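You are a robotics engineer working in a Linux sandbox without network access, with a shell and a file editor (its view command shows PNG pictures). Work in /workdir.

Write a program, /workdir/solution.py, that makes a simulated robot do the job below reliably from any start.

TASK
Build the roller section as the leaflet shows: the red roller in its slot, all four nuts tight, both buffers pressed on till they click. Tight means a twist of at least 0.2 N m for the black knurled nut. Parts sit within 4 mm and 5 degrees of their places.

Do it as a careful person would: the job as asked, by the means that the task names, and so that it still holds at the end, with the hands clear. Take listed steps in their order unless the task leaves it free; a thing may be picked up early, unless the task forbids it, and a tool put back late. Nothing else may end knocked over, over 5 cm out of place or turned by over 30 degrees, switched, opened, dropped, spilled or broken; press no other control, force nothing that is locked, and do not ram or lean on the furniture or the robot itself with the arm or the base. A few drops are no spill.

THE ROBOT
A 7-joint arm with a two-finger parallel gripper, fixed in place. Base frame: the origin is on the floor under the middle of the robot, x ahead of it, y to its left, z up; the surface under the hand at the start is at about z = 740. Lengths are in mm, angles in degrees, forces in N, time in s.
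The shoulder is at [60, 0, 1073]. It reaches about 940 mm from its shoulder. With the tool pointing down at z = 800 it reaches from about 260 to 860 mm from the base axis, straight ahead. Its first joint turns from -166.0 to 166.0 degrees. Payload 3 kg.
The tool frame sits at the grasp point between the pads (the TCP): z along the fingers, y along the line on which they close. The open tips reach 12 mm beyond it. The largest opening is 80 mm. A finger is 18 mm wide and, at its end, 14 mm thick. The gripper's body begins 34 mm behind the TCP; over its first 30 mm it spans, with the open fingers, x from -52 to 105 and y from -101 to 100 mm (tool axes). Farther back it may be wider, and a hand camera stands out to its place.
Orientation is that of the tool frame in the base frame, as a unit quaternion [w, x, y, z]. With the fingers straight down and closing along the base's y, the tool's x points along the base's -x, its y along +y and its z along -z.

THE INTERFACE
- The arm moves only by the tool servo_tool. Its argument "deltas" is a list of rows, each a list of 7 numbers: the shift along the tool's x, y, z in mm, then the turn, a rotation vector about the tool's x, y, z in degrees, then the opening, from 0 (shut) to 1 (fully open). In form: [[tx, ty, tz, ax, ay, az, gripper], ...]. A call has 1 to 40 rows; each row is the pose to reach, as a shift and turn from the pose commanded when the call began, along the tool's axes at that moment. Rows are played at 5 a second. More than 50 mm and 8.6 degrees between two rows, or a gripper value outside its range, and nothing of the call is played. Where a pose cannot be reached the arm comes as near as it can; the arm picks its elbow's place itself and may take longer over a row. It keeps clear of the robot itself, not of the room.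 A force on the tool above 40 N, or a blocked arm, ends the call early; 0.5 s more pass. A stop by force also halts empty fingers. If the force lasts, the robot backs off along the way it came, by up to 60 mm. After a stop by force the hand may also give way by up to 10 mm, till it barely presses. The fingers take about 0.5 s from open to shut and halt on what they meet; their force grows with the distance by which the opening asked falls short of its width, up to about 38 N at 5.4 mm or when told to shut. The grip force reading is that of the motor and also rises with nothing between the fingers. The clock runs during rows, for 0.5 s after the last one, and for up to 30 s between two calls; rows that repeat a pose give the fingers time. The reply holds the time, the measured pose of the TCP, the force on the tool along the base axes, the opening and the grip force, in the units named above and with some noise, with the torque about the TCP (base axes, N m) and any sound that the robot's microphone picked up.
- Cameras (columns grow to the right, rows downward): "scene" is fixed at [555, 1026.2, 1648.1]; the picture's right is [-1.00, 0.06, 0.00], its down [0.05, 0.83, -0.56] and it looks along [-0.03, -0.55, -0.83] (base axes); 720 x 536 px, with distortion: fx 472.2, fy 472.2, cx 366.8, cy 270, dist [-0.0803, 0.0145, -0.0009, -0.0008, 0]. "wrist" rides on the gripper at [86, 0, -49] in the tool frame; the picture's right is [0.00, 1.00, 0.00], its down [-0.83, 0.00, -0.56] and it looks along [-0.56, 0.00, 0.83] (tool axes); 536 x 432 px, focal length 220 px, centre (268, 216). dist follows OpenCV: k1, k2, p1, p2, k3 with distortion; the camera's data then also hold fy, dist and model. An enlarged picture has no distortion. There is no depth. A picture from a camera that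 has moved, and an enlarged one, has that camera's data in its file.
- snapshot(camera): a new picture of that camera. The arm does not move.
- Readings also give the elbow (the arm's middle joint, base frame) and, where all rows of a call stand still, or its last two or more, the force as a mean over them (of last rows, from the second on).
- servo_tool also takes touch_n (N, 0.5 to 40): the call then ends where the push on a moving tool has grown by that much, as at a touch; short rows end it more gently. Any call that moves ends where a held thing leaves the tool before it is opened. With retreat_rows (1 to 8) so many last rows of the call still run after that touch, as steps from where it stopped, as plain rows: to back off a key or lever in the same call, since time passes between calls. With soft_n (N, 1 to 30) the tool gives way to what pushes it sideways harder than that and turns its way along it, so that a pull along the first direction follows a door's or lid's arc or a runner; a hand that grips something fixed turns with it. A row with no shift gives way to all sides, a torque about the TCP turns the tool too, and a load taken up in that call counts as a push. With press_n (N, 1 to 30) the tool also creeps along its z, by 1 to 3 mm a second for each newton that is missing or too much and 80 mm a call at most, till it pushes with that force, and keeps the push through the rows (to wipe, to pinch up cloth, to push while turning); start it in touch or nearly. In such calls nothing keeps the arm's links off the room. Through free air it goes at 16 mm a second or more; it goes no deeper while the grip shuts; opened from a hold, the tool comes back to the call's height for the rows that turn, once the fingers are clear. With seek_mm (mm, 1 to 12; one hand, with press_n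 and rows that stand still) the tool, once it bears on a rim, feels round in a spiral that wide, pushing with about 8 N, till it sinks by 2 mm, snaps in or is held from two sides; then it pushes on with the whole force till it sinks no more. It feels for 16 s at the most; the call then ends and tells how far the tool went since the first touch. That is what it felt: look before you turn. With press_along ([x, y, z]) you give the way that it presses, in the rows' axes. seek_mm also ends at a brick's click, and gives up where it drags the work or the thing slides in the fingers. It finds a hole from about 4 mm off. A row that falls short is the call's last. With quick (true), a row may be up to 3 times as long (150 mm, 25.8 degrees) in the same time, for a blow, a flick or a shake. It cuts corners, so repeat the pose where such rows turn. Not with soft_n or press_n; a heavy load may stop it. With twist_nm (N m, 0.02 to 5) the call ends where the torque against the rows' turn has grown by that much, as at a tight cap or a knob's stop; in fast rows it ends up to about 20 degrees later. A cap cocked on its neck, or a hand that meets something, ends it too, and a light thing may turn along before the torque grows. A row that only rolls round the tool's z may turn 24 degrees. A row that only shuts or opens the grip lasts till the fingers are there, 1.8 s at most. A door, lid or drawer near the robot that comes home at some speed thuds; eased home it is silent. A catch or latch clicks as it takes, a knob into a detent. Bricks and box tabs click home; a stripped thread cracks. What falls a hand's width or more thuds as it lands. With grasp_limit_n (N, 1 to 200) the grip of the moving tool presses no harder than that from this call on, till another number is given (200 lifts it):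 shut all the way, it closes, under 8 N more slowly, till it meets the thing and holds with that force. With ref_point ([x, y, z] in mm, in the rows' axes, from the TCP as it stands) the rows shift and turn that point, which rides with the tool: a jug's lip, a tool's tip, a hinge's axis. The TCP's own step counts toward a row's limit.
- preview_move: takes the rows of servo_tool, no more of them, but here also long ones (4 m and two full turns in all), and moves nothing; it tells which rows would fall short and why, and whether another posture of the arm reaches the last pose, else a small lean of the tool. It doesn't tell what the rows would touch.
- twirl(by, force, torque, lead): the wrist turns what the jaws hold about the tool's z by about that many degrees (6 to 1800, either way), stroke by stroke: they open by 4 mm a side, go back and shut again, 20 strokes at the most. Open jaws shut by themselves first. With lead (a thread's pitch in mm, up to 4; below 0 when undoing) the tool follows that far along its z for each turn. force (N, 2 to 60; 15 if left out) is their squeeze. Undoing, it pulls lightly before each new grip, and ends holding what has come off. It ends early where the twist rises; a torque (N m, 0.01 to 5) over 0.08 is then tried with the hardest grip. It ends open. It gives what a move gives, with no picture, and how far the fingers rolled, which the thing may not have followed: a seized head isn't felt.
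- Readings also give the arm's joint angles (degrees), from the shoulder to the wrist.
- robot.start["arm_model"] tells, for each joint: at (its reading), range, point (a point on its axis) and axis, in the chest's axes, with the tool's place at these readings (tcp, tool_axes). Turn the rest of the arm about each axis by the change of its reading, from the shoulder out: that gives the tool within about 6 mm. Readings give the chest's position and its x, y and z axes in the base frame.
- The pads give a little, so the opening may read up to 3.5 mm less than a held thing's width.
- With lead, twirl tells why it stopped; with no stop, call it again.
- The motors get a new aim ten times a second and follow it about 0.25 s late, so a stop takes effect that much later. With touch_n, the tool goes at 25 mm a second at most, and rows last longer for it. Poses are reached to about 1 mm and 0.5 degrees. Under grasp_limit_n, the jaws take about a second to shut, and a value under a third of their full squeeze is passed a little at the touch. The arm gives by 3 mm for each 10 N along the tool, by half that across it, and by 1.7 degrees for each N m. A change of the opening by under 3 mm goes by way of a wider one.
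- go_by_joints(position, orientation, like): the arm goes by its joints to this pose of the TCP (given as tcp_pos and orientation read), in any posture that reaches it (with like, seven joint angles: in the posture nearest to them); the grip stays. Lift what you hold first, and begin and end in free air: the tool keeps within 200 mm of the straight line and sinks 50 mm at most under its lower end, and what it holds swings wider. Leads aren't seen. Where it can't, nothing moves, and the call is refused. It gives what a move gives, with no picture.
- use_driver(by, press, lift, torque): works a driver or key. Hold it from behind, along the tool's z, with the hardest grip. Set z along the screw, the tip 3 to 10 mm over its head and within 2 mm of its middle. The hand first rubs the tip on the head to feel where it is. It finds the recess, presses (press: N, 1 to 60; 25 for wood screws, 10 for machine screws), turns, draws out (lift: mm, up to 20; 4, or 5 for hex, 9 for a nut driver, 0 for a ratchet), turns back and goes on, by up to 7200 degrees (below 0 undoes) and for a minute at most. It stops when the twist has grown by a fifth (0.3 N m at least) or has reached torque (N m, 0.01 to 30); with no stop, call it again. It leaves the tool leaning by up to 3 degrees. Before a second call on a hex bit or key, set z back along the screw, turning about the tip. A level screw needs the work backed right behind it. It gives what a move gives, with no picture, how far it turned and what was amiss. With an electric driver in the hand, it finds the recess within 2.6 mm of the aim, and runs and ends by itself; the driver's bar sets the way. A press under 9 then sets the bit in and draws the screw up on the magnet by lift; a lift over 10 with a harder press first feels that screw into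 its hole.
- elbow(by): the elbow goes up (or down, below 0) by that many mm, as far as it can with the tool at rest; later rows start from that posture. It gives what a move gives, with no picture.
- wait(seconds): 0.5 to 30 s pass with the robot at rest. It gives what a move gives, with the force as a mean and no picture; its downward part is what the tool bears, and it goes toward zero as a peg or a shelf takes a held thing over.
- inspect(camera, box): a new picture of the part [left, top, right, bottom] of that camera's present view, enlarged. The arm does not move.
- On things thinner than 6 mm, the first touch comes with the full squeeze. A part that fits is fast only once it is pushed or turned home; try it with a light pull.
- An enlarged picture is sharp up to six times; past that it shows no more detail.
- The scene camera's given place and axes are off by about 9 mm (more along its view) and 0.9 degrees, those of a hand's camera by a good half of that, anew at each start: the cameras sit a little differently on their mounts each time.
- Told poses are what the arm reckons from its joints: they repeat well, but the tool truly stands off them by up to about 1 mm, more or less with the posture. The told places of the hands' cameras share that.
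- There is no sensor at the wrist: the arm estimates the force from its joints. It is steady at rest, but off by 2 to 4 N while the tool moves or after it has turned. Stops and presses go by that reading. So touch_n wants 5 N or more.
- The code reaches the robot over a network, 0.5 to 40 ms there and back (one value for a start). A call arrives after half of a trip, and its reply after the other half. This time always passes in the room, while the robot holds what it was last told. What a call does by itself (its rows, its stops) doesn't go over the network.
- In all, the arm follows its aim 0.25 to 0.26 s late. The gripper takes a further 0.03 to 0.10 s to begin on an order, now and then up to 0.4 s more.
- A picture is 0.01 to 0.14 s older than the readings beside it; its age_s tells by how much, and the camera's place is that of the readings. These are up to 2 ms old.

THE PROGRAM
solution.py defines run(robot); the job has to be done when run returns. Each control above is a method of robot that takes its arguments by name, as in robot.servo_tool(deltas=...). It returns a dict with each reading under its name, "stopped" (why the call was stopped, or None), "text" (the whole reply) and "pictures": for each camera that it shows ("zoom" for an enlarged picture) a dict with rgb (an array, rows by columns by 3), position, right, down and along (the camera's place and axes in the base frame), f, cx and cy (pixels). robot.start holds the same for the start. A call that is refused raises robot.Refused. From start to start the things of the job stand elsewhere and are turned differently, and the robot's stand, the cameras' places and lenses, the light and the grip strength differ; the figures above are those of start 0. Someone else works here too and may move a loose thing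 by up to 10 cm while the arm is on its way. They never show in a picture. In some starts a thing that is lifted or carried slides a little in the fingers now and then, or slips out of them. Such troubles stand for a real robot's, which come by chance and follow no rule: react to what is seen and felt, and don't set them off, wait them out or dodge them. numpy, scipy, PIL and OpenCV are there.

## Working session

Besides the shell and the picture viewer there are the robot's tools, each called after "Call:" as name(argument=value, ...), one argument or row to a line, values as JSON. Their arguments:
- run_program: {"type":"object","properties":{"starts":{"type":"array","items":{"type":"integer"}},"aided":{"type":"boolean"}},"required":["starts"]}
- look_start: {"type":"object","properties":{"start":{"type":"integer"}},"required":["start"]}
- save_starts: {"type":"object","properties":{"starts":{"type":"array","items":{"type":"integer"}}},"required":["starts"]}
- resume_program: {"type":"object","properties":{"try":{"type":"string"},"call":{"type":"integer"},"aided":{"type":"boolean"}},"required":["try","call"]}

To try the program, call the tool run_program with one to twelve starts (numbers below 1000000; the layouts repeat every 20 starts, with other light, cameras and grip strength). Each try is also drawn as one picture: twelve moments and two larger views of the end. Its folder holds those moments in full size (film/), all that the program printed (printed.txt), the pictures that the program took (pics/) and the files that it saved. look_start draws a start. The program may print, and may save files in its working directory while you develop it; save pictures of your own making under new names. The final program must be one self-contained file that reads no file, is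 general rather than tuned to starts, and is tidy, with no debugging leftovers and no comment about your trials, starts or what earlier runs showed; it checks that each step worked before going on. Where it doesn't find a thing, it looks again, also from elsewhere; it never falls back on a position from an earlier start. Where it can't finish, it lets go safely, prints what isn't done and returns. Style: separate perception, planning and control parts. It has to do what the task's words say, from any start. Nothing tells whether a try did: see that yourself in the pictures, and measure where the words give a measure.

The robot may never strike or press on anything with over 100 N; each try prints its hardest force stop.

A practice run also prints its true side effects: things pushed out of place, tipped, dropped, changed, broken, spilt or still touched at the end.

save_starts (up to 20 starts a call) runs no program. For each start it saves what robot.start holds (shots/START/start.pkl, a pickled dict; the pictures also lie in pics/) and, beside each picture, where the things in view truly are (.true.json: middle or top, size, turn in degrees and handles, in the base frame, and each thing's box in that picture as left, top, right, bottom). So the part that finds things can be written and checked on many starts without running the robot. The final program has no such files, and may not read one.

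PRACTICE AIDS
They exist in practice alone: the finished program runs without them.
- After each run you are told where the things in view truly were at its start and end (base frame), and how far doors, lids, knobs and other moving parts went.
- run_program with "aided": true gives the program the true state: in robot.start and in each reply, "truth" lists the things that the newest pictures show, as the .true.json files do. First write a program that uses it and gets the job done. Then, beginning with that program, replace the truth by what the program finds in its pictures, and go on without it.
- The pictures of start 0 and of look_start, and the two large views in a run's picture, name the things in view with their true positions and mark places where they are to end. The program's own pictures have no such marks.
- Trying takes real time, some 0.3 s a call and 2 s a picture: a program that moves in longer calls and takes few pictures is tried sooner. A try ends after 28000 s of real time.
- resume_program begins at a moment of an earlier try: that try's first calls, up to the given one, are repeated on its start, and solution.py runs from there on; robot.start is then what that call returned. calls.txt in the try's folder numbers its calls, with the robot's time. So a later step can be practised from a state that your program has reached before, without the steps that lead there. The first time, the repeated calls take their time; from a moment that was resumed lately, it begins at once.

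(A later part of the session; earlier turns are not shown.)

Call:
run_program(
  starts=[930000,930102,930203,930304,930405,930506,930608,930709,930813,930919,931007,931101],
)

```text
start 930000: the program ran to its end; ended at 1212 s after 733 calls; force stops 0; side effects: none; picture: runs/084_start930000/film.png
truly, at the start (base frame, mm): grey drum roller middle [695.0, 90.0, 770.0], turned 135.0 degrees; grey drum roller middle [599.0, 186.0, 770.0], turned 135.0 degrees; grey drum roller middle [827.0, 170.0, 770.0], turned 135.0 degrees; red brake roller middle [647.0, 138.0, 770.0], turned 135.0 degrees; grey drum roller middle [779.0, 218.0, 770.0], turned 135.0 degrees; blue keeper bar middle [430.0, 416.0, 758.0], turned 135.0 degrees; blue keeper bar middle [386.0, 376.0, 758.0], turned 132.0 degrees; black knurled nut middle [383.0, 671.0, 753.0], turned 135.0 degrees; black knurled nut middle [343.0, 711.0, 753.0], turned 135.0 degrees; yellow end buffer middle [286.0, 739.0, 768.0], turned 131.0 degrees; black knurled nut middle [343.0, 612.0, 753.0], turned 138.0 degrees; black knurled nut middle [313.0, 652.0, 753.0], turned 143.0 degrees; yellow end buffer middle [261.0, 706.0, 768.0], turned 130.0 degrees; leaflet middle [296.0, 268.0, 873.0], turned 135.0 degrees
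truly, at the end (base frame, mm): grey drum roller middle [650.0, 348.0, 782.0], turned 135.0 degrees; grey drum roller middle [605.0, 394.0, 782.0], turned 135.0 degrees; grey drum roller middle [560.0, 439.0, 782.0], turned 135.0 degrees; red brake roller middle [515.0, 484.0, 782.0], turned 135.0 degrees; grey drum roller middle [469.0, 530.0, 782.0], turned 135.0 degrees; blue keeper bar middle [591.0, 471.0, 790.0], turned 135.0 degrees; blue keeper bar middle [526.0, 406.0, 790.0], turned 135.0 degrees; black knurled nut middle [722.0, 339.0, 800.0], turned 114.0 degrees; black knurled nut middle [459.0, 602.0, 800.0], turned 114.0 degrees; yellow end buffer middle [422.0, 602.0, 810.0], turned 128.0 degrees; black knurled nut middle [658.0, 275.0, 800.0], turned 116.0 degrees; black knurled nut middle [395.0, 538.0, 800.0], turned 120.0 degrees; yellow end buffer middle [395.0, 576.0, 810.0], turned 85.0 degrees; leaflet middle [296.0, 268.0, 873.0], turned 135.0 degrees
The roller section is built.

start 930102: the program ran to its end; ended at 1211 s after 731 calls; force stops 1, the hardest at 40 N; side effects: none; picture: runs/084_start930102/film.png
truly, at the start (base frame, mm): grey drum roller middle [695.0, 90.0, 770.0], turned 135.0 degrees; grey drum roller middle [599.0, 186.0, 770.0], turned 135.0 degrees; grey drum roller middle [827.0, 170.0, 770.0], turned 135.0 degrees; red brake roller middle [647.0, 138.0, 770.0], turned 135.0 degrees; grey drum roller middle [779.0, 218.0, 770.0], turned 135.0 degrees; blue keeper bar middle [427.0, 415.0, 758.0], turned 130.0 degrees; blue keeper bar middle [393.0, 379.0, 758.0], turned 135.0 degrees; black knurled nut middle [381.0, 650.0, 753.0], turned 132.0 degrees; black knurled nut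 middle [355.0, 690.0, 753.0], turned 141.0 degrees; yellow end buffer middle [304.0, 748.0, 768.0], turned 134.0 degrees; black knurled nut middle [340.0, 629.0, 753.0], turned 135.0 degrees; black knurled nut middle [301.0, 668.0, 753.0], turned 135.0 degrees; yellow end buffer middle [253.0, 695.0, 768.0], turned 133.0 degrees; leaflet middle [333.0, 219.0, 873.0], turned 133.0 degrees
truly, at the end (base frame, mm): grey drum roller middle [604.0, 394.0, 782.0], turned 135.0 degrees; grey drum roller middle [650.0, 348.0, 782.0], turned -45.0 degrees; grey drum roller middle [559.0, 439.0, 782.0], turned 135.0 degrees; red brake roller middle [515.0, 484.0, 782.0], turned 135.0 degrees; grey drum roller middle [469.0, 530.0, 782.0], turned 135.0 degrees; blue keeper bar middle [591.0, 471.0, 790.0], turned 135.0 degrees; blue keeper bar middle [526.0, 406.0, 790.0], turned 135.0 degrees; black knurled nut middle [722.0, 339.0, 800.0], turned 88.0 degrees; black knurled nut middle [459.0, 602.0, 800.0], turned 116.0 degrees; yellow end buffer middle [422.0, 602.0, 810.0], turned 134.0 degrees; black knurled nut middle [658.0, 275.0, 800.0], turned 110.0 degrees; black knurled nut middle [395.0, 538.0, 800.0], turned 110.0 degrees; yellow end buffer middle [395.0, 576.0, 810.0], turned 178.0 degrees; leaflet middle [333.0, 219.0, 873.0], turned 133.0 degrees
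roller 4: the part slipped out of the fingers
The roller section is built.

start 930203: the program ran to its end; ended at 893 s after 396 calls; force stops 0; side effects: none; picture: runs/084_start930203/film.png
truly, at the start (base frame, mm): grey drum roller middle [695.0, 90.0, 770.0], turned 135.0 degrees; grey drum roller middle [599.0, 186.0, 770.0], turned 135.0 degrees; grey drum roller middle [827.0, 170.0, 770.0], turned 135.0 degrees; red brake roller middle [647.0, 138.0, 770.0], turned 135.0 degrees; grey drum roller middle [779.0, 218.0, 770.0], turned 135.0 degrees; blue keeper bar middle [436.0, 429.0, 758.0], turned 135.0 degrees; blue keeper bar middle [387.0, 369.0, 758.0], turned 135.0 degrees; black knurled nut middle [383.0, 671.0, 753.0], turned 135.0 degrees; black knurled nut middle [359.0, 709.0, 753.0], turned 135.0 degrees; yellow end buffer middle [320.0, 747.0, 768.0], turned 132.0 degrees; black knurled nut middle [337.0, 612.0, 753.0], turned 137.0 degrees; black knurled nut middle [294.0, 684.0, 753.0], turned 136.0 degrees; yellow end buffer middle [272.0, 730.0, 768.0], turned 131.0 degrees; leaflet middle [297.0, 271.0, 873.0], turned 134.0 degrees
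truly, at the end (base frame, mm): grey drum roller middle [648.0, 347.0, 782.0], turned 135.0 degrees; grey drum roller middle [603.0, 392.0, 782.0], turned 135.0 degrees; grey drum roller middle [558.0, 437.0, 782.0], turned 135.0 degrees; red brake roller middle [513.0, 483.0, 782.0], turned 135.0 degrees; grey drum roller middle [468.0, 528.0, 782.0], turned 135.0 degrees; blue keeper bar middle [332.0, 562.0, 747.0], turned 132.0 degrees; blue keeper bar middle [387.0, 369.0, 758.0], turned 135.0 degrees; black knurled nut middle [383.0, 671.0, 753.0], turned 135.0 degrees; black knurled nut middle [359.0, 709.0, 753.0], turned 135.0 degrees; yellow end buffer middle [320.0, 747.0, 768.0], turned 132.0 degrees; black knurled nut middle [337.0, 612.0, 753.0], turned 137.0 degrees; black knurled nut middle [294.0, 684.0, 753.0], turned 136.0 degrees; yellow end buffer middle [272.0, 730.0, 768.0], turned 131.0 degrees; leaflet middle [297.0, 271.0, 873.0], turned 134.0 degrees
roller 3: the part slipped out of the fingers
roller 4: the part slipped out of the fingers
bar 1: the part slipped out of the fingers
bar 1: the part slipped out of the fingers
bar 1: the hand has no room to take the keeper bar
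bar 1: the hand has no room to take the keeper bar
bar 1: the hand has no room to take the keeper bar
bar 1: the hand has no room to take the keeper bar
bar 1: the hand has no room to take the keeper bar
bar 1: the hand has no room to take the keeper bar
bar 1: the hand has no room to take the keeper bar
bar 1: the hand has no room to take the keeper bar
Stopped: bar 1 could not be fitted. Not done: bar 1, bar 2, nut 1, nut 2, nut 3, nut 4, buffer 1, buffer 2.

start 930304: the program ran to its end; ended at 1268 s after 733 calls; force stops 0; side effects: none; picture: runs/084_start930304/film.png
truly, at the start (base frame, mm): grey drum roller middle [695.0, 90.0, 770.0], turned 135.0 degrees; grey drum roller middle [599.0, 186.0, 770.0], turned 135.0 degrees; grey drum roller middle [827.0, 170.0, 770.0], turned 135.0 degrees; red brake roller middle [647.0, 138.0, 770.0], turned 135.0 degrees; grey drum roller middle [779.0, 218.0, 770.0], turned 135.0 degrees; blue keeper bar middle [417.0, 445.0, 758.0], turned 132.0 degrees; blue keeper bar middle [361.0, 390.0, 758.0], turned 132.0 degrees; black knurled nut middle [383.0, 671.0, 753.0], turned 135.0 degrees; black knurled nut middle [341.0, 695.0, 753.0], turned 124.0 degrees; yellow end buffer middle [321.0, 748.0, 768.0], turned 138.0 degrees; black knurled nut middle [355.0, 623.0, 753.0], turned 135.0 degrees; black knurled nut middle [301.0, 668.0, 753.0], turned 135.0 degrees; yellow end buffer middle [273.0, 717.0, 768.0], turned 136.0 degrees; leaflet middle [340.0, 220.0, 873.0], turned 135.0 degrees
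truly, at the end (base frame, mm): grey drum roller middle [650.0, 348.0, 782.0], turned 135.0 degrees; grey drum roller middle [605.0, 394.0, 782.0], turned 135.0 degrees; grey drum roller middle [559.0, 439.0, 782.0], turned 135.0 degrees; red brake roller middle [515.0, 484.0, 782.0], turned 135.0 degrees; grey drum roller middle [469.0, 530.0, 782.0], turned 135.0 degrees; blue keeper bar middle [591.0, 471.0, 790.0], turned 135.0 degrees; blue keeper bar middle [527.0, 406.0, 790.0], turned 135.0 degrees; black knurled nut middle [722.0, 339.0, 800.0], turned 114.0 degrees; black knurled nut middle [459.0, 602.0, 800.0], turned 98.0 degrees; yellow end buffer middle [422.0, 602.0, 810.0], turned 138.0 degrees; black knurled nut middle [658.0, 275.0, 800.0], turned 114.0 degrees; black knurled nut middle [395.0, 538.0, 800.0], turned 113.0 degrees; yellow end buffer middle [395.0, 576.0, 810.0], turned 90.0 degrees; leaflet middle [340.0, 220.0, 873.0], turned 135.0 degrees
roller 5: the grey roller is not where it was
The roller section is built.

start 930405: the program ran to its end; ended at 1246 s after 727 calls; force stops 0; side effects: none; picture: runs/084_start930405/film.png
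truly, at the start (base frame, mm): grey drum roller middle [695.0, 90.0, 770.0], turned 135.0 degrees; grey drum roller middle [599.0, 186.0, 770.0], turned 135.0 degrees; grey drum roller middle [827.0, 170.0, 770.0], turned 135.0 degrees; red brake roller middle [647.0, 138.0, 770.0], turned 135.0 degrees; grey drum roller middle [779.0, 218.0, 770.0], turned 135.0 degrees; blue keeper bar middle [436.0, 417.0, 758.0], turned 138.0 degrees; blue keeper bar middle [393.0, 373.0, 758.0], turned 135.0 degrees; black knurled nut middle [383.0, 671.0, 753.0], turned 135.0 degrees; black knurled nut middle [337.0, 727.0, 753.0], turned 131.0 degrees; yellow end buffer middle [289.0, 743.0, 768.0], turned 131.0 degrees; black knurled nut middle [340.0, 629.0, 753.0], turned 135.0 degrees; black knurled nut middle [301.0, 668.0, 753.0], turned 135.0 degrees; yellow end buffer middle [274.0, 700.0, 768.0], turned 139.0 degrees; leaflet middle [340.0, 220.0, 873.0], turned 135.0 degrees
truly, at the end (base frame, mm): grey drum roller middle [650.0, 348.0, 782.0], turned 135.0 degrees; grey drum roller middle [605.0, 394.0, 782.0], turned 135.0 degrees; grey drum roller middle [560.0, 439.0, 782.0], turned 135.0 degrees; red brake roller middle [514.0, 485.0, 782.0], turned 135.0 degrees; grey drum roller middle [469.0, 530.0, 782.0], turned 135.0 degrees; blue keeper bar middle [591.0, 471.0, 790.0], turned 135.0 degrees; blue keeper bar middle [527.0, 406.0, 790.0], turned 135.0 degrees; black knurled nut middle [722.0, 339.0, 800.0], turned 116.0 degrees; black knurled nut middle [459.0, 602.0, 800.0], turned 112.0 degrees; yellow end buffer middle [422.0, 602.0, 810.0], turned 131.0 degrees; black knurled nut middle [658.0, 275.0, 800.0], turned 116.0 degrees; black knurled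 nut middle [395.0, 538.0, 800.0], turned 117.0 degrees; yellow end buffer middle [395.0, 576.0, 810.0], turned 98.0 degrees; leaflet middle [340.0, 220.0, 873.0], turned 135.0 degrees
roller 3: the part slipped out of the fingers
The roller section is built.

start 930506: the program ran to its end; ended at 1256 s after 747 calls; force stops 0; side effects: none; picture: runs/084_start930506/film.png
truly, at the start (base frame, mm): grey drum roller middle [695.0, 90.0, 770.0], turned 135.0 degrees; grey drum roller middle [599.0, 186.0, 770.0], turned 135.0 degrees; grey drum roller middle [827.0, 170.0, 770.0], turned 135.0 degrees; red brake roller middle [647.0, 138.0, 770.0], turned 135.0 degrees; grey drum roller middle [779.0, 218.0, 770.0], turned 135.0 degrees; blue keeper bar middle [430.0, 416.0, 758.0], turned 135.0 degrees; blue keeper bar middle [391.0, 377.0, 758.0], turned 135.0 degrees; black knurled nut middle [386.0, 687.0, 753.0], turned 133.0 degrees; black knurled nut middle [332.0, 723.0, 753.0], turned 133.0 degrees; yellow end buffer middle [290.0, 757.0, 768.0], turned 135.0 degrees; black knurled nut middle [357.0, 629.0, 753.0], turned 130.0 degrees; black knurled nut middle [315.0, 651.0, 753.0], turned 145.0 degrees; yellow end buffer middle [258.0, 693.0, 768.0], turned 149.0 degrees; leaflet middle [304.0, 253.0, 873.0], turned 137.0 degrees
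truly, at the end (base frame, mm): grey drum roller middle [650.0, 349.0, 782.0], turned 135.0 degrees; grey drum roller middle [605.0, 394.0, 782.0], turned 135.0 degrees; grey drum roller middle [559.0, 439.0, 782.0], turned 135.0 degrees; red brake roller middle [514.0, 485.0, 782.0], turned 135.0 degrees; grey drum roller middle [469.0, 529.0, 782.0], turned 135.0 degrees; blue keeper bar middle [592.0, 470.0, 790.0], turned 135.0 degrees; blue keeper bar middle [526.0, 406.0, 790.0], turned 135.0 degrees; black knurled nut middle [722.0, 339.0, 800.0], turned 116.0 degrees; black knurled nut middle [459.0, 602.0, 800.0], turned 116.0 degrees; yellow end buffer middle [422.0, 602.0, 810.0], turned 135.0 degrees; black knurled nut middle [658.0, 275.0, 800.0], turned 113.0 degrees; black knurled nut middle [395.0, 538.0, 800.0], turned 127.0 degrees; yellow end buffer middle [395.0, 576.0, 810.0], turned -167.0 degrees; leaflet middle [304.0, 253.0, 873.0], turned 137.0 degrees
roller 2: the part slipped out of the fingers
The roller section is built.

start 930608: the program ran to its end; ended at 1188 s after 740 calls; force stops 0; side effects: none; picture: runs/084_start930608/film.png
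truly, at the start (base frame, mm): grey drum roller middle [695.0, 90.0, 770.0], turned 135.0 degrees; grey drum roller middle [599.0, 186.0, 770.0], turned 135.0 degrees; grey drum roller middle [827.0, 170.0, 770.0], turned 135.0 degrees; red brake roller middle [647.0, 138.0, 770.0], turned 135.0 degrees; grey drum roller middle [779.0, 218.0, 770.0], turned 135.0 degrees; blue keeper bar middle [422.0, 417.0, 758.0], turned 132.0 degrees; blue keeper bar middle [392.0, 369.0, 758.0], turned 136.0 degrees; black knurled nut middle [368.0, 661.0, 753.0], turned 129.0 degrees; black knurled nut middle [343.0, 711.0, 753.0], turned 135.0 degrees; yellow end buffer middle [297.0, 729.0, 768.0], turned 138.0 degrees; black knurled nut middle [336.0, 613.0, 753.0], turned 129.0 degrees; black knurled nut middle [315.0, 679.0, 753.0], turned 137.0 degrees; yellow end buffer middle [261.0, 708.0, 768.0], turned 135.0 degrees; leaflet middle [297.0, 258.0, 873.0], turned 134.0 degrees
truly, at the end (base frame, mm): grey drum roller middle [650.0, 349.0, 782.0], turned 135.0 degrees; grey drum roller middle [605.0, 394.0, 782.0], turned 135.0 degrees; grey drum roller middle [560.0, 439.0, 782.0], turned 135.0 degrees; red brake roller middle [514.0, 484.0, 782.0], turned 135.0 degrees; grey drum roller middle [469.0, 529.0, 782.0], turned 135.0 degrees; blue keeper bar middle [591.0, 471.0, 790.0], turned 135.0 degrees; blue keeper bar middle [527.0, 406.0, 790.0], turned 135.0 degrees; black knurled nut middle [459.0, 602.0, 800.0], turned 109.0 degrees; black knurled nut middle [722.0, 339.0, 800.0], turned 114.0 degrees; yellow end buffer middle [421.0, 602.0, 810.0], turned 139.0 degrees; black knurled nut middle [395.0, 538.0, 800.0], turned 82.0 degrees; black knurled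 nut middle [658.0, 275.0, 800.0], turned 116.0 degrees; yellow end buffer middle [395.0, 576.0, 810.0], turned 90.0 degrees; leaflet middle [297.0, 258.0, 873.0], turned 134.0 degrees
The roller section is built.

start 930709: the program ran to its end; ended at 1115 s after 674 calls; force stops 0; side effects: none; picture: runs/084_start930709/film.png
truly, at the start (base frame, mm): grey drum roller middle [695.0, 90.0, 770.0], turned 135.0 degrees; grey drum roller middle [599.0, 186.0, 770.0], turned 135.0 degrees; grey drum roller middle [827.0, 170.0, 770.0], turned 135.0 degrees; red brake roller middle [647.0, 138.0, 770.0], turned 135.0 degrees; grey drum roller middle [779.0, 218.0, 770.0], turned 135.0 degrees; blue keeper bar middle [435.0, 417.0, 758.0], turned 133.0 degrees; blue keeper bar middle [401.0, 382.0, 758.0], turned 136.0 degrees; black knurled nut middle [375.0, 657.0, 753.0], turned 131.0 degrees; black knurled nut middle [337.0, 695.0, 753.0], turned 143.0 degrees; yellow end buffer middle [286.0, 753.0, 768.0], turned 142.0 degrees; black knurled nut middle [340.0, 612.0, 753.0], turned 129.0 degrees; black knurled nut middle [301.0, 668.0, 753.0], turned 135.0 degrees; yellow end buffer middle [275.0, 700.0, 768.0], turned 139.0 degrees; leaflet middle [340.0, 220.0, 873.0], turned 135.0 degrees
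truly, at the end (base frame, mm): grey drum roller middle [650.0, 349.0, 782.0], turned 135.0 degrees; grey drum roller middle [604.0, 394.0, 782.0], turned 135.0 degrees; grey drum roller middle [560.0, 439.0, 782.0], turned 135.0 degrees; red brake roller middle [515.0, 484.0, 782.0], turned 135.0 degrees; grey drum roller middle [469.0, 530.0, 782.0], turned 135.0 degrees; blue keeper bar middle [527.0, 407.0, 790.0], turned 135.0 degrees; blue keeper bar middle [591.0, 471.0, 790.0], turned 135.0 degrees; black knurled nut middle [722.0, 339.0, 800.0], turned 99.0 degrees; black knurled nut middle [459.0, 602.0, 800.0], turned 105.0 degrees; yellow end buffer middle [422.0, 602.0, 810.0], turned 144.0 degrees; black knurled nut middle [658.0, 275.0, 800.0], turned 106.0 degrees; black knurled nut middle [395.0, 538.0, 800.0], turned 110.0 degrees; yellow end buffer middle [395.0, 576.0, 810.0], turned 91.0 degrees; leaflet middle [340.0, 220.0, 873.0], turned 135.0 degrees
The roller section is built.

start 930813: the program ran to its end; ended at 1254 s after 727 calls; force stops 0; side effects: none; picture: runs/084_start930813/film.png
truly, at the start (base frame, mm): grey drum roller middle [695.0, 90.0, 770.0], turned 135.0 degrees; grey drum roller middle [599.0, 186.0, 770.0], turned 135.0 degrees; grey drum roller middle [827.0, 170.0, 770.0], turned 135.0 degrees; red brake roller middle [647.0, 138.0, 770.0], turned 135.0 degrees; grey drum roller middle [779.0, 218.0, 770.0], turned 135.0 degrees; blue keeper bar middle [420.0, 411.0, 758.0], turned 137.0 degrees; blue keeper bar middle [346.0, 378.0, 748.0], turned 133.0 degrees; black knurled nut middle [380.0, 654.0, 753.0], turned 131.0 degrees; black knurled nut middle [341.0, 693.0,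 753.0], turned 122.0 degrees; yellow end buffer middle [303.0, 748.0, 768.0], turned 125.0 degrees; black knurled nut middle [340.0, 629.0, 753.0], turned 135.0 degrees; black knurled nut middle [284.0, 672.0, 753.0], turned 135.0 degrees; yellow end buffer middle [246.0, 713.0, 768.0], turned 136.0 degrees; leaflet middle [323.0, 230.0, 873.0], turned 135.0 degrees
truly, at the end (base frame, mm): grey drum roller middle [650.0, 348.0, 782.0], turned 135.0 degrees; grey drum roller middle [605.0, 394.0, 782.0], turned 135.0 degrees; grey drum roller middle [559.0, 439.0, 782.0], turned 135.0 degrees; red brake roller middle [514.0, 485.0, 782.0], turned 135.0 degrees; grey drum roller middle [469.0, 530.0, 782.0], turned 135.0 degrees; blue keeper bar middle [591.0, 471.0, 790.0], turned 135.0 degrees; blue keeper bar middle [527.0, 407.0, 790.0], turned 135.0 degrees; black knurled nut middle [722.0, 339.0, 800.0], turned 111.0 degrees; black knurled nut middle [459.0, 602.0, 800.0], turned 102.0 degrees; yellow end buffer middle [421.0, 602.0, 810.0], turned 125.0 degrees; black knurled nut middle [658.0, 275.0, 800.0], turned 115.0 degrees; black knurled nut middle [395.0, 538.0, 800.0], turned 115.0 degrees; yellow end buffer middle [395.0, 576.0, 810.0], turned -179.0 degrees; leaflet middle [323.0, 230.0, 873.0], turned 135.0 degrees
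bar 1: the part slipped out of the fingers
The roller section is built.

start 930919: the program ran to its end; ended at 1272 s after 747 calls; force stops 0; side effects: none; picture: runs/084_start930919/film.png
truly, at the start (base frame, mm): grey drum roller middle [695.0, 90.0, 770.0], turned 135.0 degrees; grey drum roller middle [599.0, 186.0, 770.0], turned 135.0 degrees; grey drum roller middle [827.0, 170.0, 770.0], turned 135.0 degrees; red brake roller middle [647.0, 138.0, 770.0], turned 135.0 degrees; grey drum roller middle [779.0, 218.0, 770.0], turned 135.0 degrees; blue keeper bar middle [419.0, 408.0, 758.0], turned 135.0 degrees; blue keeper bar middle [393.0, 341.0, 744.0], turned 134.0 degrees; black knurled nut middle [397.0, 679.0, 753.0], turned 135.0 degrees; black knurled nut middle [356.0, 701.0, 753.0], turned 138.0 degrees; yellow end buffer middle [302.0, 770.0, 768.0], turned 140.0 degrees; black knurled nut middle [351.0, 642.0, 753.0], turned 127.0 degrees; black knurled nut middle [317.0, 675.0, 753.0], turned 133.0 degrees; yellow end buffer middle [279.0, 727.0, 768.0], turned 131.0 degrees; leaflet middle [340.0, 220.0, 873.0], turned 135.0 degrees
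truly, at the end (base frame, mm): grey drum roller middle [650.0, 349.0, 782.0], turned 135.0 degrees; grey drum roller middle [604.0, 394.0, 782.0], turned 135.0 degrees; grey drum roller middle [560.0, 439.0, 782.0], turned 135.0 degrees; red brake roller middle [514.0, 484.0, 782.0], turned 135.0 degrees; grey drum roller middle [469.0, 530.0, 782.0], turned 135.0 degrees; blue keeper bar middle [591.0, 471.0, 790.0], turned 135.0 degrees; blue keeper bar middle [526.0, 407.0, 790.0], turned 135.0 degrees; black knurled nut middle [722.0, 339.0, 800.0], turned 110.0 degrees; black knurled nut middle [459.0, 602.0, 800.0], turned 115.0 degrees; yellow end buffer middle [421.0, 602.0, 810.0], turned 141.0 degrees; black knurled nut middle [658.0, 275.0, 800.0], turned 89.0 degrees; black knurled nut middle [395.0, 538.0, 800.0], turned 110.0 degrees; yellow end buffer middle [395.0, 576.0, 810.0], turned 87.0 degrees; leaflet middle [340.0, 220.0, 873.0], turned 135.0 degrees
bar 2: the part slipped out of the fingers
The roller section is built.

start 931007: the program ran to its end; ended at 1182 s after 699 calls; force stops 0; side effects: none; picture: runs/084_start931007/film.png
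truly, at the start (base frame, mm): grey drum roller middle [555.0, -428.0, 770.0], turned 90.0 degrees; grey drum roller middle [555.0, -292.0, 770.0], turned 90.0 degrees; grey drum roller middle [705.0, -464.0, 770.0], turned 90.0 degrees; red brake roller middle [555.0, -360.0, 770.0], turned 90.0 degrees; grey drum roller middle [705.0, -396.0, 770.0], turned 90.0 degrees; blue keeper bar middle [589.0, -9.0, 758.0], turned 90.0 degrees; blue keeper bar middle [513.0, 21.0, 744.0], turned 91.0 degrees; black knurled nut middle [728.0, 214.0, 753.0], turned 95.0 degrees; black knurled nut middle [745.0, 260.0, 753.0], turned 90.0 degrees; yellow end buffer middle [759.0, 325.0, 768.0], turned 90.0 degrees; black knurled nut middle [685.0, 204.0, 753.0], turned 90.0 degrees; black knurled nut middle [685.0, 260.0, 753.0], turned 90.0 degrees; yellow end buffer middle [698.0, 306.0, 768.0], turned 112.0 degrees; leaflet middle [388.0, -67.0, 873.0], turned 90.0 degrees
truly, at the end (base frame, mm): grey drum roller middle [706.0, -213.0, 782.0], turned 90.0 degrees; grey drum roller middle [706.0, -149.0, 782.0], turned 90.0 degrees; grey drum roller middle [706.0, -85.0, 782.0], turned 90.0 degrees; red brake roller middle [706.0, -21.0, 782.0], turned 90.0 degrees; grey drum roller middle [706.0, 43.0, 782.0], turned 90.0 degrees; blue keeper bar middle [751.0, -85.0, 790.0], turned 90.0 degrees; blue keeper bar middle [660.0, -86.0, 790.0], turned 90.0 degrees; black knurled nut middle [750.0, 101.0, 800.0], turned 75.0 degrees; black knurled nut middle [750.0, -271.0, 800.0], turned 71.0 degrees; yellow end buffer middle [724.0, 128.0, 810.0], turned 90.0 degrees; black knurled nut middle [660.0, -271.0, 800.0], turned 71.0 degrees; black knurled nut middle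 [660.0, 101.0, 800.0], turned 81.0 degrees; yellow end buffer middle [686.0, 128.0, 810.0], turned 160.0 degrees; leaflet middle [388.0, -67.0, 873.0], turned 90.0 degrees
The roller section is built.

start 931101: the program ran to its end; ended at 1163 s after 714 calls; force stops 0; side effects: none; picture: runs/084_start931101/film.png
truly, at the start (base frame, mm): grey drum roller middle [555.0, -428.0, 770.0], turned 90.0 degrees; grey drum roller middle [555.0, -292.0, 770.0], turned 90.0 degrees; grey drum roller middle [705.0, -464.0, 770.0], turned 90.0 degrees; red brake roller middle [555.0, -360.0, 770.0], turned 90.0 degrees; grey drum roller middle [705.0, -396.0, 770.0], turned 90.0 degrees; blue keeper bar middle [591.0, 23.0, 758.0], turned 87.0 degrees; blue keeper bar middle [535.0, 29.0, 758.0], turned 88.0 degrees; black knurled nut middle [754.0, 217.0, 753.0], turned 85.0 degrees; black knurled nut middle [729.0, 274.0, 753.0], turned 95.0 degrees; yellow end buffer middle [758.0, 325.0, 768.0], turned 81.0 degrees; black knurled nut middle [702.0, 206.0, 753.0], turned 91.0 degrees; black knurled nut middle [685.0, 260.0, 753.0], turned 90.0 degrees; yellow end buffer middle [692.0, 330.0, 768.0], turned 83.0 degrees; leaflet middle [392.0, -70.0, 873.0], turned 89.0 degrees
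truly, at the end (base frame, mm): grey drum roller middle [706.0, -213.0, 782.0], turned 90.0 degrees; grey drum roller middle [706.0, -149.0, 782.0], turned 90.0 degrees; grey drum roller middle [706.0, -85.0, 782.0], turned 90.0 degrees; red brake roller middle [706.0, -21.0, 782.0], turned 90.0 degrees; grey drum roller middle [706.0, 43.0, 782.0], turned 90.0 degrees; blue keeper bar middle [751.0, -85.0, 790.0], turned 90.0 degrees; blue keeper bar middle [660.0, -85.0, 790.0], turned 90.0 degrees; black knurled nut middle [750.0, -271.0, 800.0], turned 61.0 degrees; black knurled nut middle [750.0, 101.0, 800.0], turned 71.0 degrees; yellow end buffer middle [724.0, 128.0, 810.0], turned 81.0 degrees; black knurled nut middle [660.0, -271.0, 800.0], turned 52.0 degrees; black knurled nut middle [660.0, 101.0, 800.0], turned 67.0 degrees; yellow end buffer middle [686.0, 128.0, 810.0], turned 38.0 degrees; leaflet middle [392.0, -70.0, 873.0], turned 89.0 degrees
The roller section is built.
```

View /workdir/runs/084_start930203/film.png

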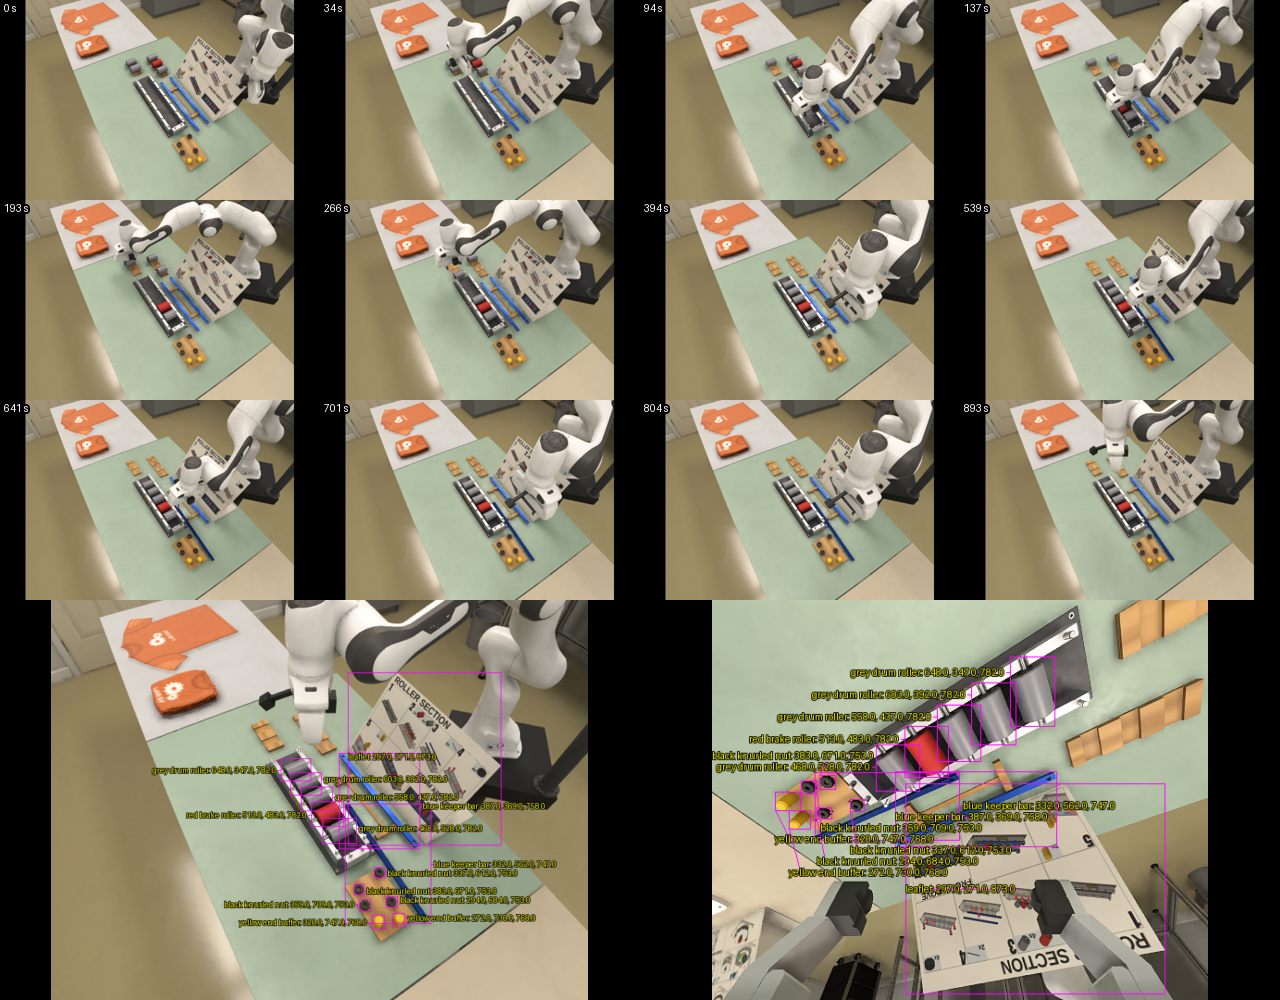

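```bash
cd /workdir && sed -n 108,226p src/2_planning.py && sed -n 256,470p src/2_planning.py
```

```text
    def credit(self, part):
        """How much to believe in a part: less where a close look has shown nothing before."""
        misses = [other for other in self.phantoms if np.linalg.norm(other.pose.p - part.pose.p) < 30]
        return part.seen - 0.3 * sum(other.kind is part.kind for other in misses)

    def doubtful(self, part):
        """Whether this is a nut that may only be imagined, as black on the dark frame easily is."""
        return part.kind is NUT and self.by_frame(part) and part.seen < NUT.sure

    def in_range(self, point):
        """Whether the hand might get at something there: not too far off, and not behind the leaflet."""
        x, y, _ = self.leaflet.local(point)
        return np.linalg.norm(level(point - SHOULDER)) < 940 and (abs(x) > LEAFLET_HALF + 10 or y < 5)

    def has_room_for(self, part):
        """Whether a part could be there: not inside the frame, and not afloat."""
        fixed = self.assembly()
        lowest = part.corners()[:, 2].min() - self.frame.p[2]
        resting = lowest < 24 or self.gaps(part.corners(), fixed).min() < 5
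        core = part.pose(0.75 * part.kind.faces[0].corners) - Z * np.clip(lowest, -10, 0)
        return resting and np.mean(self.gaps(core, fixed) < -2.5) < 0.05

    def by_frame(self, part):
        return (abs(self.frame.local(part.pose.p)[:2]) < np.add(PLATE_HALF, 30)).all()

    def accounted_for(self, load):
        """Whether the whereabouts of all the parts are known."""
        known = [part for part in self.loose + self.fitted if part.seen > KNOWN]
        return all(sum(part.kind is kind for part in [*known, load]) >= kind.count for kind in KINDS)

    def clearance(self, tool, opening, solids):
        """The room to spare round the hand and the arm; below zero where the pose is not to be taken."""
        arm = posture(tool)
        if arm is None or abs(arm[2]) > ROLL_RANGE:
            return -np.inf
        joints = (SHOULDER, arm[0], arm[1], tool.p - WRIST_HEIGHT * tool.z)
        links = np.vstack([np.linspace(a, b, 15) for a, b in zip(joints, joints[1:])])
        skin, keep = hand_skin(round(opening))
        points = tool(skin)
        gaps = self.gaps(points, solids)
        if self.wood:
            gaps = np.minimum(gaps, self.wood.distance(points))
        # A slanting tool makes the arm sway, the more so if the wrist is nearly straight.
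        sway = LINK_RADIUS + max(slant(tool) - (20 if arm[3] > 20 else 0), 0)
        return min((gaps - keep).min(), leaflet_solids(self.leaflet)[0].distance(links).min() - sway)

    def open_approach(self, tool, opening, solids):
        """Whether the hand can come to the pose along its own axis."""
        return all(self.clearance(backed(tool, by), opening, solids) > 0 for by in (0, 12, 35, STANDOFF))

    def route(self, start, goal, opening, load=None):
        """Poses to pass on the way from start to goal. load is a carried part, posed in the tool's axes.
        A slanting tool is set upright for the way if there is room for that."""
        solids, skin = self.solids(), load and np.vstack([solid.skin(6) for solid in load.solids()])

        def room(tool):
            gap = self.clearance(tool, opening, solids)
            return min(gap, self.gaps(tool(skin), solids).min()) if load else gap

        needed = min(8, room(start) - 1, room(goal) - 1)
        turning_place = self.frame.p - 40 * self.leaflet.y
        low, high = sorted((start.p[2], goal.p[2]))
        ways = list(itertools.product((high, high + 40, low + 100, low, high + 100, high + 220),
                                      ([], [Pose(turning_place, start.R)], [Pose(turning_place, goal.R)])))
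        may_roll = load and load.kind is not BAR
        if may_roll:
            detours = (self.ways_down_frame if load.kind in ROLLERS else self.ways_round_frame)(start, goal)
            ways[:0] = itertools.product((high, high + 15, high + 40), detours)
        ways = [[start, *[Pose((*place.p[:2], height), place.R) for place in (start, *detour, goal)], goal]
                for height, detour in ways]
        if max(slant(start), slant(goal)) > 8:
            ways[:0] = [[*stops[:2], *map(plumb, stops[1:-1]), *stops[-2:]] for stops in ways]
            ways.sort(key=swings_elbow)
        for stops in ways:
            if all(room(tool) >= needed for tool in way_through(stops, 25)):
                if may_roll and self.accounted_for(load):
                    stops = [start, *self.lowered(way_through(stops[1:-1], 15), start, goal, load, room), goal]
                return [b for a, b in zip(stops, stops[1:]) if apart(a, b) > 0.01]
        raise Trouble('there is no clear way for the arm')

    def lowered(self, way, start, goal, load, room):
        """The way brought down as near to the bench as there is room for, so that a load has no long fall."""
        def lowest(tool):
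            while tool(load.corners())[:, 2].min() > self.frame.p[2] + CARRY_HEIGHT + 4 and room(tool) > 14:
                tool = tool.shifted(-4 * Z)
            return tool.p[2]

        heights = np.array([start.p[2], *map(lowest, way), goal.p[2]])
        heights = np.max([heights[:-2], heights[1:-1], heights[2:]], axis=0)
        steps = np.arange(len(way))
        heights = (heights - 18 * abs(steps - steps[:, None])).max(axis=1)
        return [Pose((*tool.p[:2], height), tool.R) for tool, height in zip(way, heights)]

    def ways_down_frame(self, start, goal):
        """A detour that brings a roller in from the frame's end, where one that slips just drops onto the rails."""
        (x, y, _), there = self.frame.local([start.p, goal.p])
        return [[Pose(self.frame((-265, 0, 0)), goal.R)]] if x < 0 and abs(y) > 20 > abs(there[1]) else []

    def ways_round_frame(self, start, goal):
        """Detours that keep a small part from being carried over the rollers, where no finger could follow it."""
        line = self.frame.local(np.linspace(start.p, goal.p, 30))
        if not (abs(line[:, :2]) < (STUD_X - 20, PLATE_HALF[1] + 20)).all(axis=1).any():
            return []
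        y = np.sign(line[-1, 1]) * (PLATE_HALF[1] + 45)
        corners = self.frame([(x, y, 0) for x in np.clip(line[[0, -1], 0], -245, 245)])
        return [[Pose(corner, tool.R) for corner, tool in zip(corners, tools)]
                for tools in ((start, goal), (start, start), (goal, goal))]


def backed(tool, by):
    return tool.shifted(-by * tool.z)


def apart(a, b, lever=57.0):
    """How far two poses differ in mm, with their turn counted at the end of a lever."""
    return np.linalg.norm(a.p - b.p) + lever * np.radians(np.linalg.norm(rotvec(a.R.T @ b.R)))


class Hold:
    """A way to grip a part: the tool's pose in the part's axes, the width between the pads, and its cost.

    The plain hold comes down the part's z with the pads closing along its y. It may be moved along x, and turned
    as a whole. pitch tips it about the line of closing, and lean sideways, which the closing pads then undo."""

    def __init__(self, width, rise, along=0, pitch=0, lean=0, cost=0, turned=(0, 0, 0)):
        def tool(side_lean):
            return Pose(X * along, turn(turned) @ turn(X * side_lean) @ turn(Y * pitch)) @ tool_pose(Z * rise, 0)

        self.width, self.tool, self.closed = width, tool(lean), tool(0)
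        self.cost = cost + abs(lean) + abs(pitch) / 4


def both_ways(*angles):
    return list(dict.fromkeys(sign * angle for angle in angles for sign in (1, -1)))


# A roller is held by its hubs. A bar is held half a slot off its middle, so that a finger fits between two drums.
HUB_HOLDS = [Hold(74, 18.5, lean=lean, cost=3 * abs(lean)) for lean in both_ways(0, 3)]
CARRYING_HOLDS = {
    GREY_ROLLER: HUB_HOLDS,
    RED_ROLLER: HUB_HOLDS,
    BAR: [Hold(16, 10, along, lean=lean, cost=cost)
          for along, cost in ((-32, 0), (32, 8)) for lean in both_ways(0, 3, 6)],
    NUT: [Hold(26, rise, pitch=pitch, cost=rise) for rise in (12.5, 14) for pitch in both_ways(0, 10, 20)],
    BUFFER: [Hold(24, 16, pitch=pitch) for pitch in both_ways(0, 10, 20)]}

# These holds only serve to bring a part out into the open. The slanting ones also let the hand turn it upright.
DRUM_HOLDS = ([Hold(48, 7, turned=Z * 90, pitch=pitch) for pitch in both_ways(0, 15, 30)]
              + [Hold(48, 20, turned=Z * 90, pitch=pitch) for pitch in both_ways(45, 60)]
              + [Hold(DRUM_LENGTH, 25)])
FREEING_HOLDS = {
    GREY_ROLLER: DRUM_HOLDS,
    RED_ROLLER: DRUM_HOLDS,
    BAR: [Hold(width, rise, along, lean=lean, turned=X * tipped)
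          for width, rise, tipped in ((16, 10, 0), (8, 11, 90))
          for along in both_ways(32, 0, 64) for lean in both_ways(0, 7, 14)],
    NUT: [Hold(26, 15.5, pitch=pitch) for pitch in both_ways(0, 15, 30)]
         + [Hold(26, rise, pitch=pitch) for rise in (6, 12) for pitch in both_ways(90, 70, 58, 46, 135, 150)]
         + [Hold(11, rise, turned=X * 90) for rise in (5, 12)],
    BUFFER: [Hold(24, rise, pitch=pitch) for rise in (5, 10) for pitch in both_ways(90, 70, 110, 130)]
            + [Hold(24, rise, pitch=pitch) for rise in (12, 16) for pitch in both_ways(41, 45)]
            + [Hold(40, rise, turned=X * 90) for rise in (5, 12, 16)] + [Hold(24, 25)]}
# By its end a bar can be dragged, but not lifted level.
END_HOLDS = [Hold(width, rise + shallow, along, pitch, lean, shallow + 189 - abs(along), X * tipped)
             for width, rise, tipped in ((16, 8, 0), (8, 11, 90)) for shallow in (0, 2, 4)
             for along in both_ways(189, 172) for pitch in both_ways(0, 12, 24) for lean in both_ways(0, 7, 14, 21)]
SLIDING_HOLDS = [Hold(0, NUT.half[2] + TIP + 9 * np.sin(np.radians(abs(pitch))), pitch=pitch)
                 for pitch in both_ways(0, 15)]
# How far a part may be tipped, and which ways it may be turned, when it is set down in the open.
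RESTING_ATTITUDES = {GREY_ROLLER: ((0,), (0, 90)), RED_ROLLER: ((0,), (0, 90)), BAR: ((0, 44), (0, 180)),
                     NUT: ((0, 35, 90, 105), (0, 180)), BUFFER: ((0, 12, 90), (0, 180))}


def symmetries(part):
    """The turns that make no difference to a part."""
    if part.kind is BAR:
        return [Pose(R=turn(180 * axis)) for axis in (0 * X, X, Y, Z)]
    flips = (0,) if part.sided else (0, 180)
    return [Pose(R=turn(X * flip) @ turn(np.eye(3)[part.kind.round_axis] * spin))
            for flip in flips for spin in range(0, 360, 15)]


def ranked(part, holds, now):
    """The (tool pose, hold) pairs for a part, the least awkward first."""
    options, yaw_now = [], yaw_and_lean(now)[0]
    for symmetry, hold in itertools.product(symmetries(part), holds):
        tool = part.pose @ symmetry @ hold.tool
        if tool.z[2] < -0.55:
            yaw, lean = yaw_and_lean(tool)
            roll = abs(yaw - heading(tool.p - SHOULDER) - ROLL_MIDDLE)
            cost = hold.cost + np.linalg.norm(lean) + abs(yaw - yaw_now) / 60 + max(0, roll - 100) / 3
            options.append((cost, tool, hold))
    return [option[1:] for option in sorted(options, key=lambda option: option[0])]


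class Grasp:
    def __init__(self, tool, hold, opening):
        self.tool, self.hold, self.opening = tool, hold, opening


def grasps(world, part, holds, now, was=None):
    """Yields the grasps that the hand has room for, those that failed before last of all. A part that is only
    imagined there gives its real self as was."""
    solids = world.solids(without=was or part)
    spares = (7,) if part.kind is NUT else (6,) if part.kind in ROLLERS else (16, 9)

    def failures(option):
        return sum(apart(option[0], failed) < 9 for failed in world.failed_grasps)

    for tool, hold in sorted((option for option in ranked(part, holds, now) if failures(option) < 2), key=failures):
        for opening in hold.width + np.array(spares, float):
            if world.open_approach(tool, opening, solids) and body_clears(tool, part):
                yield Grasp(tool, hold, opening)
                break


def body_clears(tool, part):
    skin, keep = hand_skin(FULL_OPENING)
    return part.solids()[0].distance(tool(skin[keep > 1])).min() > 2


class Grip:
    """How a part sits in the hand: a hold as it was measured."""

    def __init__(self, part, hold):
        self.part, self.kind, self.tool, self.width, self.cost = part, part.kind, hold.closed, hold.width, 0

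    @property
    def release(self):
        """The opening that lets go. A bar that is held on edge needs room to fall flat."""
        return min(self.width + (36 if self.width == 2 * BAR.half[2] else 9), FULL_OPENING)

    def load(self):
        return self.part.at(self.tool.inverse())


def plan_placing(world, seat, grip, now, was=None):
    """The tool's pose that brings the gripped part to its seat, or None."""
    solids, above = world.solids(without=was), {BAR: 8, NUT: 1, BUFFER: 1}.get(seat.kind, 3.5)
    opening = min(grip.release + 5, FULL_OPENING)
    for tool, _ in ranked(grip.part.at(seat.pose), [grip], now):
        if all(world.clearance(tool.shifted(Z * rise), opening, solids) > 0 for rise in (above, 40)):
            return tool
    return None


def plan_pick(world, part, seat, now, was=None):
    """A grasp from which the part can go straight to its seat, or None."""
    usable = {}
    for grasp in grasps(world, part, CARRYING_HOLDS[part.kind], now, was):
        if grasp.hold not in usable:
            usable[grasp.hold] = plan_placing(world, seat, Grip(part, grasp.hold), now, was or part)
        if usable[grasp.hold]:
            return grasp
    return None


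def choose_part(world, seat, now):
    """The loose part to take next, or None: first any that lies on the frame, then those in front of the others."""
    def rank(part):
        depth, distance = world.leaflet.local(part.pose.p)[1], np.linalg.norm(part.pose.p - seat.pose.p)
        return world.credit(part) < KNOWN or world.doubtful(part), depth + 0.3 * distance

    parts = sorted((part for part in world.loose if part.kind is seat.kind), key=rank)
    parts = [part for part in parts if world.by_frame(part) and world.credit(part) > part.kind.sure] or parts
    easy = (part for part in parts if plan_pick(world, squared(part, 25), seat, now, part))
    return next(itertools.chain(easy, parts), None)


def plan_freeing(world, part, seat, now, was=None):
    """For a part that cannot go straight to its seat: a grasp and a resting place in the open, or None. A nut or
    buffer that cannot be set down so that it rights itself is laid crosswise on its side, for a second go.
    A bar is laid along the tops of the rollers."""
    kind, real, options = part.kind, was or part, {}
    for grasp in grasps(world, part, FREEING_HOLDS[kind] + CARRYING_HOLDS[kind], now, was):
        options.setdefault(grasp.hold, grasp)
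    spots = [upright(spot, heading(spot - SHOULDER)) for spot in world.spots]
    spots.sort(key=lambda spot: np.linalg.norm(spot.p - part.pose.p))
    if kind is BAR:
        spots = [world.frame.shifted(Z * (AXLE_Z + GREY_ROLLER.half[2]))]
    for tipped, yaw, spot in itertools.product(*RESTING_ATTITUDES[kind], spots):
        if was and tipped >= 90:
            break
        height = abs(turn(X * tipped) @ kind.half)[2]
        pose = spot @ upright(Z * height, yaw) @ Pose(R=turn(X * tipped))
        rest = Seat('the resting place', kind, pose, 10)
        rest.part = squared(part.at(pose), 45)
        hold = next((hold for hold in options if plan_placing(world, rest, Grip(part, hold), now, real)), None)
        next_step = plan_freeing if tipped >= 90 else plan_pick
        if hold and next_step(world, rest.part, seat, now, real):
            return options[hold], rest
    return None


def plan_sliding(world, nut, seat, now):
    """For a nut that stands on edge, or lies in a corner where no finger fits beside it: the tool's pose with the
    shut fingers on its top, the shift that tips it over or slides it out, and where it then lies. Or None."""
    solids, heights = world.solids(without=nut), nut.corners()[:, 2]
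    if nut.sided or heights.min() > BENCH_Z + Wood.TOPS[0]:
        return None
    top, flat = (upright((*nut.pose.p[:2], z)) for z in (heights.max() - NUT.half[2], heights.min() + NUT.half[2]))
    touches = [grasp.tool for grasp in itertools.islice(grasps(world, nut.at(top), SLIDING_HOLDS, now, nut), 6)]

    def scraping(shift):
        path = np.vstack([nut.at(flat).corners() + Z * 2 + share * shift for share in (0.25, 0.5, 0.75, 1)])
        return np.mean(np.minimum(world.gaps(path, solids), world.wood.distance(path)) < 0)

    shifts = [world.frame.R @ bearing(angle) * distance for distance in (24, 40) for angle in range(0, 360, 45)]
    if abs(nut.pose.z[2]) < 0.5:
        shifts = [unit(level(nut.pose.z)) * distance for distance in both_ways(20)]
    for shift in sorted((shift for shift in shifts if scraping(shift) < scraping(0 * X) + 0.04), key=scraping):
        tool = next((tool for tool in touches if world.clearance(tool.shifted(shift), 0, solids) > 0), None)
        if tool and plan_pick(world, nut.at(flat.shifted(shift)), seat, now, nut):
            return tool, shift, flat.shifted(shift)
    return None


def plan_making_way(world, roller_seat, bar_seat, now):
    """The tool's pose at which a squeeze of the drum slides a seated roller away from the bar's side, or None."""
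    tool = plan_placing(world, roller_seat, Grip(roller_seat.part, Hold(DRUM_LENGTH, 28)), now)
    return tool and tool.shifted(1.4 * unit(level(world.frame.p - bar_seat.pose.p)))


def drags(world, bar, grasp, lift, swing):
    """Yields ever longer ways to drag a bar by its end, as the tool's poses and where the bar then lies: the end is
    lifted, pulled lengthwise, swung about the other end and lowered again."""
    solids, way = world.solids(without=bar), bar.pose.x * np.sign(bar.pose.local(grasp.tool.p)[0])
    small = [part.solids()[0] for part in world.loose if part.kind is not BAR]
    lifted = grasp.tool.shifted(Z * lift)

    def clear(*tools):
        return all(world.clearance(tool, grasp.hold.width, solids) > 0 for tool in tools)
```

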